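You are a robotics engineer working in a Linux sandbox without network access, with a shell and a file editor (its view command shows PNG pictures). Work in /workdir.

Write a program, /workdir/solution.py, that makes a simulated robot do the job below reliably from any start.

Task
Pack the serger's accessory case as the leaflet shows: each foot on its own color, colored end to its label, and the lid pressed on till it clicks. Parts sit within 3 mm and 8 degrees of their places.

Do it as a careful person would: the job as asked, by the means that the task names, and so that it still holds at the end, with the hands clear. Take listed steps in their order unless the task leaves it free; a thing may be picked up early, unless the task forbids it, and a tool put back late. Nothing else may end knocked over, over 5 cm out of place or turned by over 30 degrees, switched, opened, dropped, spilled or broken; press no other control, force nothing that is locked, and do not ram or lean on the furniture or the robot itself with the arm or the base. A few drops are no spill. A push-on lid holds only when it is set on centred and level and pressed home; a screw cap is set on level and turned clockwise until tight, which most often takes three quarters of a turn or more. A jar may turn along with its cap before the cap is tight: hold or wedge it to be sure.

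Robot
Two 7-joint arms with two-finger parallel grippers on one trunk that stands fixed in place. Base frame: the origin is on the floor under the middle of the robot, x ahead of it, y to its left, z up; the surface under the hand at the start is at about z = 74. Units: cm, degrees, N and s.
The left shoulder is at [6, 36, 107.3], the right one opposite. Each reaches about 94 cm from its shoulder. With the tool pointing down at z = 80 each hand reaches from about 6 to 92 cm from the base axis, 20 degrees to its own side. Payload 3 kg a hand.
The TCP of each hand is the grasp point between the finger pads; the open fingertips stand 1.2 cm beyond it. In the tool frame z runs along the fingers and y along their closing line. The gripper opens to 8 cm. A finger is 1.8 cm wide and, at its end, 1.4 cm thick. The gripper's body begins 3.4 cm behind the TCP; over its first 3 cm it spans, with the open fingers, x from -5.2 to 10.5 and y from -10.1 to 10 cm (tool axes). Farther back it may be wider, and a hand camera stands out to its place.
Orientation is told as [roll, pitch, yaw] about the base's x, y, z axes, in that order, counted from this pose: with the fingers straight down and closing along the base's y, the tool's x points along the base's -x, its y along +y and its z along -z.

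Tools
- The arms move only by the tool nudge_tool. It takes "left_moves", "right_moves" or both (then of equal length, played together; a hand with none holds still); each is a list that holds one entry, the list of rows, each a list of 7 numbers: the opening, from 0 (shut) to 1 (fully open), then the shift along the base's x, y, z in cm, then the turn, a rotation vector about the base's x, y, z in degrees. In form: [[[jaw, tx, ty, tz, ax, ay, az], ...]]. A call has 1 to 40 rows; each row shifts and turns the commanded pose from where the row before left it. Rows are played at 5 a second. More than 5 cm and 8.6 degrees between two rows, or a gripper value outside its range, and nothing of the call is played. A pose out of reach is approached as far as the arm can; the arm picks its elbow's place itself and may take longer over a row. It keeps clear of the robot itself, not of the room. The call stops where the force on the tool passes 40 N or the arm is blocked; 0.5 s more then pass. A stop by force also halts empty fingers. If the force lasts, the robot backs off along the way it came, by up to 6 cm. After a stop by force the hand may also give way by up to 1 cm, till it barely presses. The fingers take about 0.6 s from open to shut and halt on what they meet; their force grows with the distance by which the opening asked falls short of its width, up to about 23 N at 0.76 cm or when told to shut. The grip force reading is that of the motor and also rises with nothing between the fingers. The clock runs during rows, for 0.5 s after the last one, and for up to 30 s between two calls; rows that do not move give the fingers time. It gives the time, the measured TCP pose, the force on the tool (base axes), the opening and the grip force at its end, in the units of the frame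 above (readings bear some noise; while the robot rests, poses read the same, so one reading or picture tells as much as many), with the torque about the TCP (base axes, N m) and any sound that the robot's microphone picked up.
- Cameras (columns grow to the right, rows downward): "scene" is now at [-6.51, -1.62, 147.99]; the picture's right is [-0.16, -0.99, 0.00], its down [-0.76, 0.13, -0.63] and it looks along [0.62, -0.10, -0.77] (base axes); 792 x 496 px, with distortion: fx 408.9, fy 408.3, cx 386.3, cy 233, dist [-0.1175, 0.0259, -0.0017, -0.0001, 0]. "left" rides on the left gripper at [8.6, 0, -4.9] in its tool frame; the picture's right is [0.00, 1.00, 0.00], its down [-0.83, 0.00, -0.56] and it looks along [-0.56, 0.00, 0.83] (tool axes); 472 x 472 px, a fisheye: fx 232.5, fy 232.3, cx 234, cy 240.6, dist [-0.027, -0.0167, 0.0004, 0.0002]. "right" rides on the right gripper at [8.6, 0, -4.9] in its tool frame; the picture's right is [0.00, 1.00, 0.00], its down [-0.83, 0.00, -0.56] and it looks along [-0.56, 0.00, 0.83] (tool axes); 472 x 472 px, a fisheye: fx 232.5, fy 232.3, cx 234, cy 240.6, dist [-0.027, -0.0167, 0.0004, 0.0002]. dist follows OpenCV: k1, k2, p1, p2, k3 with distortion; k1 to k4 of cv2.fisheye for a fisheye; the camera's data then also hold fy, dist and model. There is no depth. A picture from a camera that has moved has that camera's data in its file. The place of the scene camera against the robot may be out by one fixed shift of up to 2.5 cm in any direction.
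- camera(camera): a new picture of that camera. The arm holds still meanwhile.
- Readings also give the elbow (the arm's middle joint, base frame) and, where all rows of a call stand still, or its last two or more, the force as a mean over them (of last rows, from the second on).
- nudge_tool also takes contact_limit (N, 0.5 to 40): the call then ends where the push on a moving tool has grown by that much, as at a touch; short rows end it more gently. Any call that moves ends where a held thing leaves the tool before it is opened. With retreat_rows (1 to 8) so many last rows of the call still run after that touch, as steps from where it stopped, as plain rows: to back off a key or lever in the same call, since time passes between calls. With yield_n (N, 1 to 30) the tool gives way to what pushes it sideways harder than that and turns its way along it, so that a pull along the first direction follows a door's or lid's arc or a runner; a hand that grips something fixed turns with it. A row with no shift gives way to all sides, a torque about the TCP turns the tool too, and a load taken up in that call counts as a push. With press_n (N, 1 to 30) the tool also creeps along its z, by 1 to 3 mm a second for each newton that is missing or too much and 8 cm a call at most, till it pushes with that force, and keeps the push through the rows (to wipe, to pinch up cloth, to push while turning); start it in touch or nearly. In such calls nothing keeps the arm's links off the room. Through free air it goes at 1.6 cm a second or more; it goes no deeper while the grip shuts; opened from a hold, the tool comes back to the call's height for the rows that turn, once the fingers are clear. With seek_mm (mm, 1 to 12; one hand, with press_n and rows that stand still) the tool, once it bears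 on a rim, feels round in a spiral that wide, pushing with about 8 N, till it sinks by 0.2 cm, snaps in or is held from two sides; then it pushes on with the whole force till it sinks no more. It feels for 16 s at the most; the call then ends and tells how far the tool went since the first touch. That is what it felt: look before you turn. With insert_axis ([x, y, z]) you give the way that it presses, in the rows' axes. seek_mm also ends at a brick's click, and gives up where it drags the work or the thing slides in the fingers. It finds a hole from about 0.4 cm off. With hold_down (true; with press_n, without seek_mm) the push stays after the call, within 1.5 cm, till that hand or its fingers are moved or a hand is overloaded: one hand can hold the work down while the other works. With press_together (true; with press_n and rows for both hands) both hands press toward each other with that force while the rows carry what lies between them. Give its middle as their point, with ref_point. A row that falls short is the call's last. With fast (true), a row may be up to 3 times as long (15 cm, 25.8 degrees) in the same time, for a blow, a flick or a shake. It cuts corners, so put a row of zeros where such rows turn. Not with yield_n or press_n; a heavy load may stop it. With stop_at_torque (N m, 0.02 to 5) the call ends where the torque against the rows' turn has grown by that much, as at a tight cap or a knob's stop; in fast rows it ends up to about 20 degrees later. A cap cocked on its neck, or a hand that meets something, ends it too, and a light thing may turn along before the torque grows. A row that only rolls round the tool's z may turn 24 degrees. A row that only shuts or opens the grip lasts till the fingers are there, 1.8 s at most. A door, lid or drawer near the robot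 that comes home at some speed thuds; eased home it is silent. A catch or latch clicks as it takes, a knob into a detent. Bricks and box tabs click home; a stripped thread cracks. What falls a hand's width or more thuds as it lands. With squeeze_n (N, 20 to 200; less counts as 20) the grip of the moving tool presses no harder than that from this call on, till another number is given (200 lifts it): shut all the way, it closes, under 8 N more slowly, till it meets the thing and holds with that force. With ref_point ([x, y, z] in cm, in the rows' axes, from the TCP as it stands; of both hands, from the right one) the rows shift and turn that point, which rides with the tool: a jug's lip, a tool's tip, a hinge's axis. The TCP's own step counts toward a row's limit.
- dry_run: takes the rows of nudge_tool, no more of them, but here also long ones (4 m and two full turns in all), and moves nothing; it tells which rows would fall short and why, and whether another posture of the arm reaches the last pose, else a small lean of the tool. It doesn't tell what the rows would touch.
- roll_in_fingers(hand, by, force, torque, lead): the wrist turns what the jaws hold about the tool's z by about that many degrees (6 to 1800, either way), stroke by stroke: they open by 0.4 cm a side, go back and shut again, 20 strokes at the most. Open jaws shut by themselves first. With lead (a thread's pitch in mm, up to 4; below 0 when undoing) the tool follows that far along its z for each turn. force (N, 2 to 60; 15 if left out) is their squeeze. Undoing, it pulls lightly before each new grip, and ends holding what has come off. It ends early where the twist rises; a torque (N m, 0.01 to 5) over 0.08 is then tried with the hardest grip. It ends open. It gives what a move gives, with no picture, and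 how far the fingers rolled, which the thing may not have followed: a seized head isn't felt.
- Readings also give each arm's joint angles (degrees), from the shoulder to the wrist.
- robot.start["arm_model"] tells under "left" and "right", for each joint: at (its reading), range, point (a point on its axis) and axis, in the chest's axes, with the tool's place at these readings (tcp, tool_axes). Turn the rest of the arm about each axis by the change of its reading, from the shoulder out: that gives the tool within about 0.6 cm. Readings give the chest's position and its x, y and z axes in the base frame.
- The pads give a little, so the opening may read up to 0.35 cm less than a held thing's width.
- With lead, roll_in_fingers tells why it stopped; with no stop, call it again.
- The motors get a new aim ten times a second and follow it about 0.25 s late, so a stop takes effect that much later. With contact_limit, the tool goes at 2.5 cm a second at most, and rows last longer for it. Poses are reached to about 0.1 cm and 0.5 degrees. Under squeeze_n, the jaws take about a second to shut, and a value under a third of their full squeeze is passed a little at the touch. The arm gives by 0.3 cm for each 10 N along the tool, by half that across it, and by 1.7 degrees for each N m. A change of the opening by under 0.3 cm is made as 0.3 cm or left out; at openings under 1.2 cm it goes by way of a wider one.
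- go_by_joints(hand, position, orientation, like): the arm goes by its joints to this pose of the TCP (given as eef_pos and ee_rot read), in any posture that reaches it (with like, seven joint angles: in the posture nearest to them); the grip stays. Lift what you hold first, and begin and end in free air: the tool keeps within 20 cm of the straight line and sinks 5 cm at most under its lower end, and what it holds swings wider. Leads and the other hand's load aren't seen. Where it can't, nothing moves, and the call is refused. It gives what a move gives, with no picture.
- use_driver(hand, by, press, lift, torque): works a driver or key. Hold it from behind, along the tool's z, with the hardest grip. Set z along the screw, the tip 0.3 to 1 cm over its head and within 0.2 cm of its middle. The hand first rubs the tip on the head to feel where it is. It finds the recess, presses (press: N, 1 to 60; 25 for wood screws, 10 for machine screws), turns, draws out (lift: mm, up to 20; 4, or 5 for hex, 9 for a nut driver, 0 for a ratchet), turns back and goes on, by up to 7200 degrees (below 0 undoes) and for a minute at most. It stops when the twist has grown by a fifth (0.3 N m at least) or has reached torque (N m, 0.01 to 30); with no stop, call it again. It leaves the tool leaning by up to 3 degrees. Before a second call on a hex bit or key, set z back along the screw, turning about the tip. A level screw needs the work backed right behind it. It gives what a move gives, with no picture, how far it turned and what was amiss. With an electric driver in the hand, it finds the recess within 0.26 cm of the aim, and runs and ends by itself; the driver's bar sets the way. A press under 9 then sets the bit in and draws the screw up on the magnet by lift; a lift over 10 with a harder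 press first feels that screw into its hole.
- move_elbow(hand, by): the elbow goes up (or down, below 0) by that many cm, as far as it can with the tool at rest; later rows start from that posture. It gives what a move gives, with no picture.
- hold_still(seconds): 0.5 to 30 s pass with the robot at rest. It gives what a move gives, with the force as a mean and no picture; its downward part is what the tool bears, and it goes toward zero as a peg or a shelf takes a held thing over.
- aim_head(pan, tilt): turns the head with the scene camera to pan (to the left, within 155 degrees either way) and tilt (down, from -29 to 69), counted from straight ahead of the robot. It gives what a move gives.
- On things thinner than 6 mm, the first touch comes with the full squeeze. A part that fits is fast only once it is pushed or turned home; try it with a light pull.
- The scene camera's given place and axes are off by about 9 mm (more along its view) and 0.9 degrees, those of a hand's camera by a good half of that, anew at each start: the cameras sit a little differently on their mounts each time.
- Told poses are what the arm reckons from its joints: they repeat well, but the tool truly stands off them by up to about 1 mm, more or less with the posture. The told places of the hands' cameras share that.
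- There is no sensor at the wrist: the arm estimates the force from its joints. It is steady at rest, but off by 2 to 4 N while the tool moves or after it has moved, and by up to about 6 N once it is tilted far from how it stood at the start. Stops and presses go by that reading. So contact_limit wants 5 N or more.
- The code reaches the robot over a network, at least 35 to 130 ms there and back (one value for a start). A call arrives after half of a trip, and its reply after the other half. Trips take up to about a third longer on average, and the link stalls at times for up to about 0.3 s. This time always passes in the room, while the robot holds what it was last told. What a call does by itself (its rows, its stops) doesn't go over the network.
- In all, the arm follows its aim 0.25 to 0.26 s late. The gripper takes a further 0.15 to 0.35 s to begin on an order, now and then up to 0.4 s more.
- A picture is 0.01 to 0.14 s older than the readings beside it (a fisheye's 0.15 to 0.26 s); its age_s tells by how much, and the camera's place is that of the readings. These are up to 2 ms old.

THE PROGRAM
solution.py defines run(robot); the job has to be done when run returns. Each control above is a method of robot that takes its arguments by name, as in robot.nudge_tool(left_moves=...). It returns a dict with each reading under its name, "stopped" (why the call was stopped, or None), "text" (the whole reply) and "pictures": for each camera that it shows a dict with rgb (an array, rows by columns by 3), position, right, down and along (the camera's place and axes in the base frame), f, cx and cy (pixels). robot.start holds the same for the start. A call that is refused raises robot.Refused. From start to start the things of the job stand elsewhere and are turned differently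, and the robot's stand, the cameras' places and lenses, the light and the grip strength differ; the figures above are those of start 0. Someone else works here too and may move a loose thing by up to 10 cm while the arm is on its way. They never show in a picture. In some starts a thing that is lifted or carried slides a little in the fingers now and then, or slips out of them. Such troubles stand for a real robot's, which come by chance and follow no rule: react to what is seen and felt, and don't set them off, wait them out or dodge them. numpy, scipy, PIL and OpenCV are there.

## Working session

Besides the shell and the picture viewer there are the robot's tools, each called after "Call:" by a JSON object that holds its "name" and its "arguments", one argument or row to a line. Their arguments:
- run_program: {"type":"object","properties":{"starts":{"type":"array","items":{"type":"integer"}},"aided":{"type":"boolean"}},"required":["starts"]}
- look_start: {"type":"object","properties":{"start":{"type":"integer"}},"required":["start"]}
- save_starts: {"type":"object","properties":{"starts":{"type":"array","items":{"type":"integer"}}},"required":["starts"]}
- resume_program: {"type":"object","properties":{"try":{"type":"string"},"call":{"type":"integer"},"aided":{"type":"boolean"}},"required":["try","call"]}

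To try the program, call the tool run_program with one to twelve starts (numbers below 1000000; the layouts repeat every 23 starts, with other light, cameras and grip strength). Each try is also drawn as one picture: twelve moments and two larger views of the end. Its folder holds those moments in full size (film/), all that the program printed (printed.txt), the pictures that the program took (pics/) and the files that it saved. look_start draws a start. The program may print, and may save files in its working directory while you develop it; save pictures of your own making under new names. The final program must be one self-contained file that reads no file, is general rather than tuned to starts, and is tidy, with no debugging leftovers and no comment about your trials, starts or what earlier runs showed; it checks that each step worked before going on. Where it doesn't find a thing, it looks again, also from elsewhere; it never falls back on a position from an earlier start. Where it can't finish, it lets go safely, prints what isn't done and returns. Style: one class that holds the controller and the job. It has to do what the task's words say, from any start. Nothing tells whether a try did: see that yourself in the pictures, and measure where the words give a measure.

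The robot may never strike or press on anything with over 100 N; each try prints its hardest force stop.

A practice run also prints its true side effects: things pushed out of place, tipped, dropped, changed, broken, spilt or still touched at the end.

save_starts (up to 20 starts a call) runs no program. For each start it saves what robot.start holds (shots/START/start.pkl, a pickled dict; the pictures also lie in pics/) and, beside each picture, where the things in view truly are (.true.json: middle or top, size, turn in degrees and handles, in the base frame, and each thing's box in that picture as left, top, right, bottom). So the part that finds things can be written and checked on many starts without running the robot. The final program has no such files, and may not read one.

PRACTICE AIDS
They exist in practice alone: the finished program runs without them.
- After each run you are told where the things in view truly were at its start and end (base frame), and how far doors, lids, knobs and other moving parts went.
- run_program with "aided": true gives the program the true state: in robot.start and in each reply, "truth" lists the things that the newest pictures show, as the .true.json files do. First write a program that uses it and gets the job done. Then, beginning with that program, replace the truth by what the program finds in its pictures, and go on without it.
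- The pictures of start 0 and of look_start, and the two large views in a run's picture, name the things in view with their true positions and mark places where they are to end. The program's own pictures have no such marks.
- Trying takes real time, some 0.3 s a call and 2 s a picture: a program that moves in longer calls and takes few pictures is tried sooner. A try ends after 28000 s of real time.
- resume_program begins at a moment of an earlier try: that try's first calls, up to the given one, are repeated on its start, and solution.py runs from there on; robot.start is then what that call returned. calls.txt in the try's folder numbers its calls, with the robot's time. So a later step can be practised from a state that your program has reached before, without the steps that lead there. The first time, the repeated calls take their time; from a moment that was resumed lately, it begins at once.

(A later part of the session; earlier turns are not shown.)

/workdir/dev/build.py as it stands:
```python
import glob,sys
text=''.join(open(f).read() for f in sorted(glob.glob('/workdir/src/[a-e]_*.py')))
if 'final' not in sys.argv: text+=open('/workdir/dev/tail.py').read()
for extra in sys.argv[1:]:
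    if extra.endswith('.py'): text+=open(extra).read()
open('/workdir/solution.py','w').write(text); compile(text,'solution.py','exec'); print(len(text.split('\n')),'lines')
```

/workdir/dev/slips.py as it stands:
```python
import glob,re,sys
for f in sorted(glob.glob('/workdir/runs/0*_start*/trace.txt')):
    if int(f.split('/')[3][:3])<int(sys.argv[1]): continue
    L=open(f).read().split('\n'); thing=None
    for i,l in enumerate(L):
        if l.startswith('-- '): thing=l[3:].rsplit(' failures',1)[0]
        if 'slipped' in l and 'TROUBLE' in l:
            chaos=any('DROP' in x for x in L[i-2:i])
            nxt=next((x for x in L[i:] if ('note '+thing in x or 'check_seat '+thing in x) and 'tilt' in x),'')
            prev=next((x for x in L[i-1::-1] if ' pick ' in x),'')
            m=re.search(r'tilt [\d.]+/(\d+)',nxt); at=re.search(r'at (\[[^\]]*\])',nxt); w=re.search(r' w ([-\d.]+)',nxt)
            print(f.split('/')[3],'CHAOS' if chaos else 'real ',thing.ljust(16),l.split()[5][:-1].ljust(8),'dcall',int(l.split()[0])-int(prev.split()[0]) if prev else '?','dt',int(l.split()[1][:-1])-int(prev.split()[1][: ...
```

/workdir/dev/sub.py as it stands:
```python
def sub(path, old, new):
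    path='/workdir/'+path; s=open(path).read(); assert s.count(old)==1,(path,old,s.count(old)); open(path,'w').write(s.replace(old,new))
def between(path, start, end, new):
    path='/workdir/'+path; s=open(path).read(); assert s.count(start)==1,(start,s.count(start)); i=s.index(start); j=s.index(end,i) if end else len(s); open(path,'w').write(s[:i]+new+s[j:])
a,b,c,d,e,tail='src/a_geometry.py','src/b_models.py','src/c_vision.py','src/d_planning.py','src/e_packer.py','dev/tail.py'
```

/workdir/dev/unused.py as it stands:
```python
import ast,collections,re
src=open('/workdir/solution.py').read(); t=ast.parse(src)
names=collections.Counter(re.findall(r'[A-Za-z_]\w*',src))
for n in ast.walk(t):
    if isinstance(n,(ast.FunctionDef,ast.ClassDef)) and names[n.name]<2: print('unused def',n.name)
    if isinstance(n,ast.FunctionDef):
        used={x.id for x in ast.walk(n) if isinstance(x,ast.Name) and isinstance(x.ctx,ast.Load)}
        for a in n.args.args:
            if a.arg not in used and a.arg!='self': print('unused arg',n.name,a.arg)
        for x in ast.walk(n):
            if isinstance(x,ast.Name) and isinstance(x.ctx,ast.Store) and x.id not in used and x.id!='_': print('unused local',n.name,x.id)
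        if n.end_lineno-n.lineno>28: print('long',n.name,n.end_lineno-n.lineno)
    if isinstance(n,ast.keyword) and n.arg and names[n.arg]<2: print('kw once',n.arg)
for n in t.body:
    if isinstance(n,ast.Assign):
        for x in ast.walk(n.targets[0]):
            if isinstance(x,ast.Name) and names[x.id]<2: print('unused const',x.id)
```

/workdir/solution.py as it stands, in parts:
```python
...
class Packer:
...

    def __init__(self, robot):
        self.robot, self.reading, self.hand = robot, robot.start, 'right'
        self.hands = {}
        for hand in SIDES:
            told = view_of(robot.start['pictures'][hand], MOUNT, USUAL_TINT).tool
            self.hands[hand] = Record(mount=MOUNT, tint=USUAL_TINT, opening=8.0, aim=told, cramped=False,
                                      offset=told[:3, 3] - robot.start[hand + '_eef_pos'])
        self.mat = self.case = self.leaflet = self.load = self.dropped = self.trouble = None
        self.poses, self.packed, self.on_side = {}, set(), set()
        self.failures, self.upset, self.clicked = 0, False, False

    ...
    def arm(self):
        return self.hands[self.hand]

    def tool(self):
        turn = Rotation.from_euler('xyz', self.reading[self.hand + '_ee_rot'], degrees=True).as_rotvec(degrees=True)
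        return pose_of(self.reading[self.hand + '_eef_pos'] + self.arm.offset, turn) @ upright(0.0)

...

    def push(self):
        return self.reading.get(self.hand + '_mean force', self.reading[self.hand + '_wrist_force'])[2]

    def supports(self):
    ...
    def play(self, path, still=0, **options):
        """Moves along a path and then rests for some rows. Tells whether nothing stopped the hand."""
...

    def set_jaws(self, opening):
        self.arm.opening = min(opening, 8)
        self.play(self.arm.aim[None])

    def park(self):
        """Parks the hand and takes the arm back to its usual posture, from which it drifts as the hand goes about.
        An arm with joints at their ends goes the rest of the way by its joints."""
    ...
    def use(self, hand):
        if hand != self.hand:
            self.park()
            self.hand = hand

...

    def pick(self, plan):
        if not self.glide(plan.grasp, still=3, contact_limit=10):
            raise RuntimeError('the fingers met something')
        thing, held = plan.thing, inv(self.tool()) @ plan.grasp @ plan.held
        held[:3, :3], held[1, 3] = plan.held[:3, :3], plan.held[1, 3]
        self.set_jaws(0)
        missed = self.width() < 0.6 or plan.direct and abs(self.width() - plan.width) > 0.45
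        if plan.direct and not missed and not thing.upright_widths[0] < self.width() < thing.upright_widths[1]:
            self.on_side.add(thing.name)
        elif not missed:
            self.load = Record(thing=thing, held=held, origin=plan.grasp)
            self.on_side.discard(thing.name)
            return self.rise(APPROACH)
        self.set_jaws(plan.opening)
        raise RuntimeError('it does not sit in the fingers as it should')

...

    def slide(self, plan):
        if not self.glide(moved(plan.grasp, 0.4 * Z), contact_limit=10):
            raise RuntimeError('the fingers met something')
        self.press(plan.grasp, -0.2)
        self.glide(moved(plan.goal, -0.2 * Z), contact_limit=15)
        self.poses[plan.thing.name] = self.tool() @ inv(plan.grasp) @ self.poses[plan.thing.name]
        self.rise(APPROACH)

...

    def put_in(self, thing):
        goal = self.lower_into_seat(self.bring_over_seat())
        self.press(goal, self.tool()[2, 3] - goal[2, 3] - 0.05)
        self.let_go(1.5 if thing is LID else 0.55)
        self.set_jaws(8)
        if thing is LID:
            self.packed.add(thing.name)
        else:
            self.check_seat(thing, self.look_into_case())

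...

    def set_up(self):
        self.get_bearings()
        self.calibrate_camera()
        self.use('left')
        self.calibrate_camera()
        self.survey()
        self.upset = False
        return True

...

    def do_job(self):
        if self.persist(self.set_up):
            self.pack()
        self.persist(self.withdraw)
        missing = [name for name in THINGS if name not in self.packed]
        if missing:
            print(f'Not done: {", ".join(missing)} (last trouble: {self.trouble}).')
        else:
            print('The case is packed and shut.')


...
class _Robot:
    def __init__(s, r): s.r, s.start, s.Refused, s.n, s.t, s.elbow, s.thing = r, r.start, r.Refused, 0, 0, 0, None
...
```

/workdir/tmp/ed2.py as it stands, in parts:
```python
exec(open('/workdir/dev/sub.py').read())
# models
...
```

```bash
cd /workdir && sed -n '/-- lid/,$p' runs/034_start94/trace.txt | cut -c1-210 | head -60; python3 dev/slips.py 034 2>&1 | tail -15 | cut -c1-200
```

```text
-- lid failures 0
 459   829s r choose_plan direct ax1 skew 0 pitch -0 roll 0 open 3.9/1.5 str 47.8 tw -86 -> [61.  5.] pitch -0 tw -8 (0.1s)
 463   838s r sight lid at [ 60.7 -22.2  74.9] err [-0.23  0.03  0.  ] dyaw 0.2 tilt 0.0/0 (1.3s)
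 464   838s r choose_plan direct ax1 skew 0 pitch -0 roll 0 open 3.9/1.5 str 48.0 tw -86 -> [61.  5.] pitch 0 tw -8 (0.1s)
 466   843s r sight lid at [ 60.7 -22.2  74.9] err [-0.23  0.03  0.  ] dyaw 0.1 tilt 0.0/0 (1.9s)
 467   843s r choose_plan direct ax1 skew 0 pitch -0 roll 0 open 3.9/1.5 str 48.0 tw -86 -> [61.  5.] pitch 0 tw -8 (0.1s)
      shut 1.59
 471   852s r pick width 1.59/1.50 (0.0s)
 473   856s r measure_load held change [ 0.   -0.01  0.    0.    0.    0.  ] err [0.17 0.04 0.09] dyaw 0.4 tilt 0.4/0; goal [ 0.06  0.04 -0.01  0.14]; case err [0.12 0.08 0.  ] dyaw 0.5 tilt 0.0/0 (0.6s)
 475   860s r press to 0.32: z 0.74 F 5.6 (0.0s)
 478   864s r press to 0.32: z 0.73 F 6.2 (0.0s)
 481   868s r press to 0.32: z 0.75 F 8.1 (0.0s)
 484   872s r press to 0.32: z 0.73 F 7.2 (0.0s)
 487   876s r press to 0.32: z 0.73 F 6.7 (0.0s)
 490   880s r press to 0.32: z 0.75 F 6.3 (0.0s)
 493   884s r press to 0.32: z 0.99 F 12.6 (0.0s)
 496   888s r press to 0.32: z 1.04 F 14.0 (0.0s)
 499   892s r press to 0.32: z 0.75 F 6.8 (0.0s)
 502   896s r press to 0.32: z 0.77 F 8.4 (0.0s)
 505   900s r press to 0.32: z 0.85 F 12.4 (0.0s)
 508   903s r press to 0.32: z 0.76 F 7.5 (0.0s)
 511   907s r press to 0.32: z 0.74 F 7.2 (0.0s)
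 512   908s r TROUBLE in lower_into_seat: it does not go into its place
 515   914s r glide stopped [ 0.   -0.04  0.51] from goal F -1.3 (0.0s)
      MOVED accessory case [60.7, 5.2, 75.9] -> [60.5, 5.0, 75.9] -91.0 -90.0 0
      MOVED elastic foot [57.7, 10.9, 77.1] -> [57.5, 10.7, 77.1] -91.0 -90.0 0
      MOVED piping foot [57.7, 7.2, 77.1] -> [57.6, 6.9, 77.1] -91.0 -90.0 0
      MOVED oil bottle [62.6, 12.3, 77.2] -> [62.3, 12.1, 77.2] -91.0 -91.0 0
      MOVED needle case [62.5, 3.4, 77.1] -> [62.3, 3.2, 77.1] -90.0 -90.0 0
      MOVED looper brush [66.0, 10.9, 77.1] -> [65.8, 10.7, 77.1] -90.0 -90.0 0
      MOVED needle inserter [66.0, -0.9, 77.1] -> [65.8, -1.1, 77.1] -90.0 -90.0 0
 519   919s r find_case_again  (6.5s)
 523   931s r check_seat piping foot True err [ 0.06 -0.1   0.01] dyaw -0.2 tilt 0.0/0 distinct True off  (0.2s)
 523   931s r check_seat elastic foot True err [ 0.17 -0.1  -0.01] dyaw -0.2 tilt 0.0/0 distinct True off  (0.1s)
 523   931s r check_seat blind hem foot True err [-0.01 -0.1   0.05] dyaw -0.2 tilt 0.0/0 distinct True off  (0.1s)
 523   931s r check_seat oil bottle True err [0.1  0.2  0.05] dyaw 0.8 tilt 0.0/0 distinct True off  (0.2s)
 523   931s r check_seat looper brush True err [ 0.11  0.19 -0.07] dyaw -0.2 tilt 0.0/0 distinct True off  (0.1s)
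 527   939s r check_seat cording foot True err [ 0.09 -0.17 -0.03] dyaw -0.4 tilt 0.0/0 distinct True off  (0.2s)
 527   939s r check_seat ruffle foot True err [ 0.01 -0.07 -0.03] dyaw -0.4 tilt 0.0/0 distinct True off  (0.1s)
 527   939s r check_seat beading foot True err [ 0.04 -0.17  0.01] dyaw -0.4 tilt 0.0/0 distinct True off  (0.1s)
 527   939s r check_seat thimble True err [ 0.22 -0.13  0.  ] dyaw 0.0 tilt 0.0/0 distinct True off  (0.1s)
 527   939s r check_seat needle case True err [0.11 0.16 0.03] dyaw -0.4 tilt 0.0/0 distinct True off  (0.1s)
 527   939s r check_seat needle inserter True err [0.04 0.13 0.  ] dyaw -0.4 tilt 0.0/0 distinct True off  (0.1s)
-- lid failures 1
 528   939s r choose_plan direct ax1 skew 0 pitch -0 roll 0 open 3.9/1.5 str 47.2 tw 7 -> [61.  5.] pitch 0 tw -8 (0.0s)
 532   948s r sight lid at [40.  8. 74.] err [ 0.1  -0.05 -0.01] dyaw 6.4 tilt 0.0/0 (1.1s)
 533   948s r choose_plan direct ax1 skew 0 pitch -0 roll 0 open 3.9/1.5 str 47.3 tw 1 -> [61.  5.] pitch 0 tw -8 (0.0s)
 535   953s r sight lid at [40.  8. 74.] err [-0.11 -0.03 -0.01] dyaw -0.5 tilt 0.0/0 (1.6s)
 536   953s r choose_plan direct ax1 skew 0 pitch -0 roll 0 open 3.9/1.5 str 47.4 tw 8 -> [61.  5.] pitch 0 tw -8 (0.0s)
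      shut 1.59
 540   961s r pick width 1.59/1.50 (0.0s)
 542   964s r measure_load held change [ 0.   -0.01 -0.    0.    0.    0.01] err [ 0.2   0.12 -0.01] dyaw -0.3 tilt 0.3/0; goal [-0.03  0.   -0.   -0.04]; case err [0.09 0.08 0.  ] dyaw -0.3 tilt 0.0/0 (0.5s)
 544   968s r press to 0.32: z 0.30 F -1.9 (0.0s)
 545   970s r press to -0.35: z 0.15 F 8.6 (0.0s)
 546   972s r press to -0.55: z 0.14 F 12.5 (0.0s)
 547   974s r press to -0.75: z 0.14 F 16.3 (0.0s)
 548   976s r press to -0.95: z 0.12 F 19.8 (0.0s)
      ! 549  snap []
 549   978s r press to -1.15: z 0.05 F 21.4 (0.0s)
 550   980s r press to 0.00: z 0.05 F 0.3 (0.0s)
034_start104 real  cording foot     travel   dcall 1 dt 1 tilt 0 [71.6 41.9 74. ] 3.9
034_start108 real  cording foot     glide    dcall 3 dt 6 tilt 0 [42.2 22.6 75.6] -0.8
034_start109 real  ruffle foot      travel   dcall 1 dt 6 tilt 0 [62.9 -4.5 78.5] -0.3
034_start78 real  blind hem foot   travel   dcall 1 dt 2 tilt 0 [57.3 12.6 74.9] 3.9
034_start78 real  thimble          glide    dcall 25 dt 48 tilt 96 [88.6 16.  75. ] 3.0
034_start78 real  oil bottle       travel   dcall 1 dt 3 tilt 90 [64.   4.1 78.1] 4.5
```

```bash
cd /workdir && cat > tmp/ed3.py <<'EOF'
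exec(open('/workdir/dev/sub.py').read())
sub(e,'''    def set_jaws(self, opening):
        self.arm.opening = min(opening, 8)
        self.play(self.arm.aim[None])
''','''    def set_jaws(self, opening):
        """Shuts or opens the jaws. A stop halts the fingers, so an opening that is stopped is made once more."""
        self.arm.opening = min(opening, 8)
        if not self.play(self.arm.aim[None]) and opening > 0:
            self.play(self.arm.aim[None])
''')
sub(e,'''    def __init__(self, robot):
        self.robot''','''    def __init__(self, robot):
        """Keeps, for each hand, its camera's mount and colour cast and the pose that it was last told to take."""
        self.robot''')
sub(e,'''    def tool(self):
''','''    def tool(self):
        """The measured pose of the hand in use."""
''')
sub(e,'''    def push(self):
''','''    def push(self):
        """The force with which the hand in use presses down."""
''')
sub(e,'''    def pick(self, plan):
''','''    def pick(self, plan):
        """Grips a thing and lifts it if the jaws' reading fits the plan."""
''')
sub(e,'''    def put_in(self, thing):
''','''    def put_in(self, thing):
        """Seats the load and lets go. The lid has proved itself by its click; a part is looked at."""
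''')
sub(e,'''    def slide(self, plan):
''','''    def slide(self, plan):
        """Drags a thing along under the shut fingertips."""
''')
sub(e,'''    def set_up(self):
''','''    def set_up(self):
        """Finds the case, calibrates both cameras on it and surveys the table."""
''')
sub(e,'''    def do_job(self):
''','''    def do_job(self):
        """Packs the case, takes the empty hand away and tells what has come of it."""
''')
EOF
python3 tmp/ed3.py && python3 dev/build.py final && python3 dev/unused.py && awk '{ if (length($0)>120) print FNR": "$0 }' solution.py; grep -n "#" solution.py | cut -c1-150; grep -n "open(\|truth\|print(" solution.py; sed -n 186,272p solution.py; md5sum solution.py
```

```text
1611 lines
long grasps 31
long resting_place 30
unused def run
unused def __init__
kw once maxsize
kw once return_inverse
kw once reverse
kw once default
kw once endpoint
kw once orientation
17:# ---------------------------------------------------------------------------------------------- geometry
173:# ------------------------------------------------------------------------------------------------ models
224:# In the leaflet's order.
244:# The gripper in the tool frame.
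258:# Round the mat: the corners of the work area, which begins at the table's edge, what lies beyond it on either side,
259:# and every place where the leaflet might stand.
276:# ------------------------------------------------------------------------------------------------ vision
280:# Colours as log(red / green), log(blue / green) and log(brightness): their means, spreads and correlations.
300:# Materials that can show in more shades than their own.
679:# ---------------------------------------------------------------------------------------------- planning
685:# From the wrist's centre to the TCP, and from that centre to the forearm's end.
687:# The least height of the tool on long ways: it clears loose things wherever they may have been moved.
1023:# ----------------------------------------------------------------------------------------------- the job
1028:# Roll, pitch and yaw of the views from which a hand's camera is calibrated.
1030:# Places to look at, from the mat's middle, so that all of the work area is seen.
1033:# Places, along and across a seat, at which a load is tried one after the other.
1053:    # What is known
1103:    # Moving
1180:    # Looking
1374:    # Handling
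1548:    # The job
1604:            print(f'Not done: {", ".join(missing)} (last trouble: {self.trouble}).')
1606:            print('The case is packed and shut.')
             spacing=0.4)


def foot(colour, top, trim):
    """A presser foot along x: a steel sole, the coloured block at -x and two walls that end in steel."""
    solids = [box('steel', 2.18, 0.87, (0.05, 0.22)), box(colour, (-2.09, -0.35), 0.87, (0.22, top))]
    for side in (-1, 1):
        solids += [box(colour, (-0.35, 0.85), (0.61 * side, 0.89 * side), (0.22, 1.04)),
                   box('steel', (0.85, 2.07), (0.57 * side, 0.83 * side), (0.22, 1.19))]
    trims = {'wheel': [cone('steel', Z, X * -1.27, (top, top + 0.32), (0.48, 0.48))],
             'roller': [box('steel', (-1.45, -1.0), 0.65, (top, top + 0.16))],
             'wires': [box('steel', (-1.87, -0.47), ys, (top, top + 0.07)) for ys in ((-0.33, -0.23), (0.23, 0.33))]}
    model = shape(*solids, *trims[trim])
    model.paint = np.where(model.skin[:, 2] < 0.06, 'sole', model.paint)
    return model


def part(name, model, mark, seat, turn=0, **special):
    """A part with the material that marks it and its pose in the case. Its grips are places along it, best first; its
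    rests are the rolls at which it can lie, each with the doubt about it; its spins are turns that leave it alike.
    Where a part on its side looks much the same, the jaws' reading tells the two apart. Pressed into its seat, it may
    stand proud by a little."""
    usual = Record(name=name, model=model, outline=model, mark=mark, seat=pose_of(seat, Z * turn), depth=0.5, proud=0.2,
                   hover=3.2, grips=(0, 0.3, -0.3), grip_height=0.75, tilt=12, spins=(0,), least_worth=1.2,
                   rests=[(0, 0), (90, 0.3), (-90, 0.3), (180, 1)], upright_widths=(0, 8))
    return altered(usual, **special)


THIMBLE = shape(*[cone('brass', Z, 0, span, radii) for span, radii in [
    ((0, 0.3), (0.98, 0.86)), ((0.3, 1.77), (0.86, 0.75)), ((1.77, 2.08), (0.75, 0.53)), ((2.08, 2.2), (0.53, 0.15))]])
NEEDLE_CASE = shape(box('pink', 2.85, 0.76, (0.08, 1.45)))
OIL = shape(box('cream', (-3.28, 1.08), 1.15, (0.08, 1.65)), box('print', (-2.57, 0.44), 0.8, (1.65, 1.7)),
            cone('red', X, Z * 0.85, (1.08, 1.98), (0.56, 0.56)), cone('red', X, Z * 0.85, (1.98, 3.35), (0.33, 0.17)))
INSERTER = shape(box('gloss', (-3.4, 2.22), 0.6, (0, 1.22)), box('gloss', (2.22, 3.38), 1.17, (0, 1.38)),
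                 *[box('dot', (2.66, 2.94), ys, (1.38, 1.4)) for ys in ((-0.54, -0.26), (0.26, 0.54))])
BRUSH = shape(box('white', (-4.8, 2.25), 0.59, (0, 1.21)), box('steel', (2.25, 3.14), 0.72, (0, 1.25)),
              box('black', (3.14, 4.76), 0.84, (0.03, 1.16)))

# In the leaflet's order.
PARTS = [part(name + ' foot', foot(colour, top, trim), colour, (FOOT_PLACES[colour], -2.97, 1.5), 90)
         for name, colour, top, trim in [('piping', 'yellow', 1.34, 'wires'), ('elastic', 'blue', 1.22, 'roller'),
                                         ('blind hem', 'red', 1.18, 'wheel'), ('cording', 'orange', 1.47, 'wires'),
                                         ('ruffle', 'purple', 1.38, 'roller'), ('beading', 'green', 1.3, 'wheel')]] + [
    part('thimble', THIMBLE, 'brass', (8.53, 1.85, 1.5), 90, grips=(0,), spins=range(0, 360, 30),
         rests=[(0, 0), (96, -0.25)], upright_widths=(0, 1.71)),
    part('needle case', NEEDLE_CASE, 'pink', (1.81, 1.85, 1.5), grips=(0, 0.4, -0.4, 1.7, -1.7), spins=(0, 180),
         rests=[(0, 0), (90, 9)], upright_widths=(1.47, 8)),
    part('oil bottle', OIL, 'cream', (-7.15, 1.85, 1.5), grips=(-0.45, -1.2, -2.2)),
    part('needle inserter', INSERTER, 'gloss', (6.03, 5.35, 1.5), grips=(0.3, -0.3, 0.8, -1.2, -2.3), least_worth=2.5,
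         rests=[(0, 0), (90, 0.3), (-90, 0.3), (180, 0.3)]),
    part('looper brush', BRUSH, 'white', (-5.7, 5.35, 1.5), grips=(0.9, 0.3, -1, -2.4, -3.5, 3.6), proud=0.12,
         least_worth=2.5, rests=[(0, 0), (90, 0.3)])]
KNOB = box('knob', 2.72, 0.75, (3.6, 5.57))
LID = part('lid', shape(box('clear', 12.15, 7.55, (0, 3.6)), KNOB, spacing=0.5), 'knob', (0, 0, 1.2),
           outline=shape(KNOB), depth=0.8, proud=0.32, hover=4.2, grips=(0,), grip_height=4.3, tilt=2, spins=(0, 180),
           least_worth=18, rests=[(0, 0)])
THINGS = {thing.name: thing for thing in [*PARTS, LID]}

# The gripper in the tool frame.
FINGERTIP = 1.22
FINGER = shape(box('black', 0.9, (0, 1.4), (-0.5, FINGERTIP)),
               slab('steel', (1.1, (2.0, 3.3), -2.2), (0.9, (0.3, 1.4), -0.5)),
               box('steel', 1.1, (1.6, 3.3), (-3.4, -2.2)), spacing=0.4)
HAND = shape(box('hand', 2.4, 10.1, (-10.5, -3.4)), box('hand', (-5.2, -2.4), 2, (-7.8, -3.8)),
             box('hand', (7.5, 11), 1.5, (-7.8, -4.3)), box('hand', (2.4, 7.5), 1.5, (-9, -7)),
             cone('hand', Z, 0, (-26, -10.5), (4.5, 4.5)), cone('hand', Z, 0, (-16, -12), (10, 10)), spacing=1.3)

CASE_BLOCK = shape(box('wood', 12.35, 7.77, (0, 2)), spacing=1.0)
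LEAFLET = shape(slab('white', ((0, 19.3), 21, 0), ((9.5, 9.8), 21, 26.5)), spacing=1.0)
LEAFLET_FOOT = shape(slab('white', ((0, 0.1), 21, 0), ((1.1, 1.2), 21, 3)), box('bare', (-2.5, 0), 24, (-0.01, 0)),
                     box('bare', (0, 5), (-25, -22), (-0.01, 0)), box('bare', (0, 5), (22, 25), (-0.01, 0)),
                     spacing=0.6)
# Round the mat: the corners of the work area, which begins at the table's edge, what lies beyond it on either side,
# and every place where the leaflet might stand.
WORK_AREA = np.array([(-41.5, -46), (30, 60)])
SURROUNDS = shape(box('bare', 60, (62, 70), (0, 80)), box('bare', 60, (-70, -44), (0, 8)), spacing=10)
LEAFLET_ROW = shape(slab('white', ((17, 37), 45, 0), ((26.5, 27.5), 45, 26.5)), spacing=10)


@lru_cache(maxsize=2)
def case_with(names):
    """The case with these parts in their seats."""
    parts = [(material, carry(THINGS[name].seat, rings))
             for name in names for material, rings in THINGS[name].model.solids]
    return shape(*CASE.solids, *parts, spacing=0.4)


c47f9515ad7f2a98f1f52b91e0f7c961  solution.py
```

```bash
cd /workdir && cp solution.py tmp/final_v1.py
```

```text
(no output)
```

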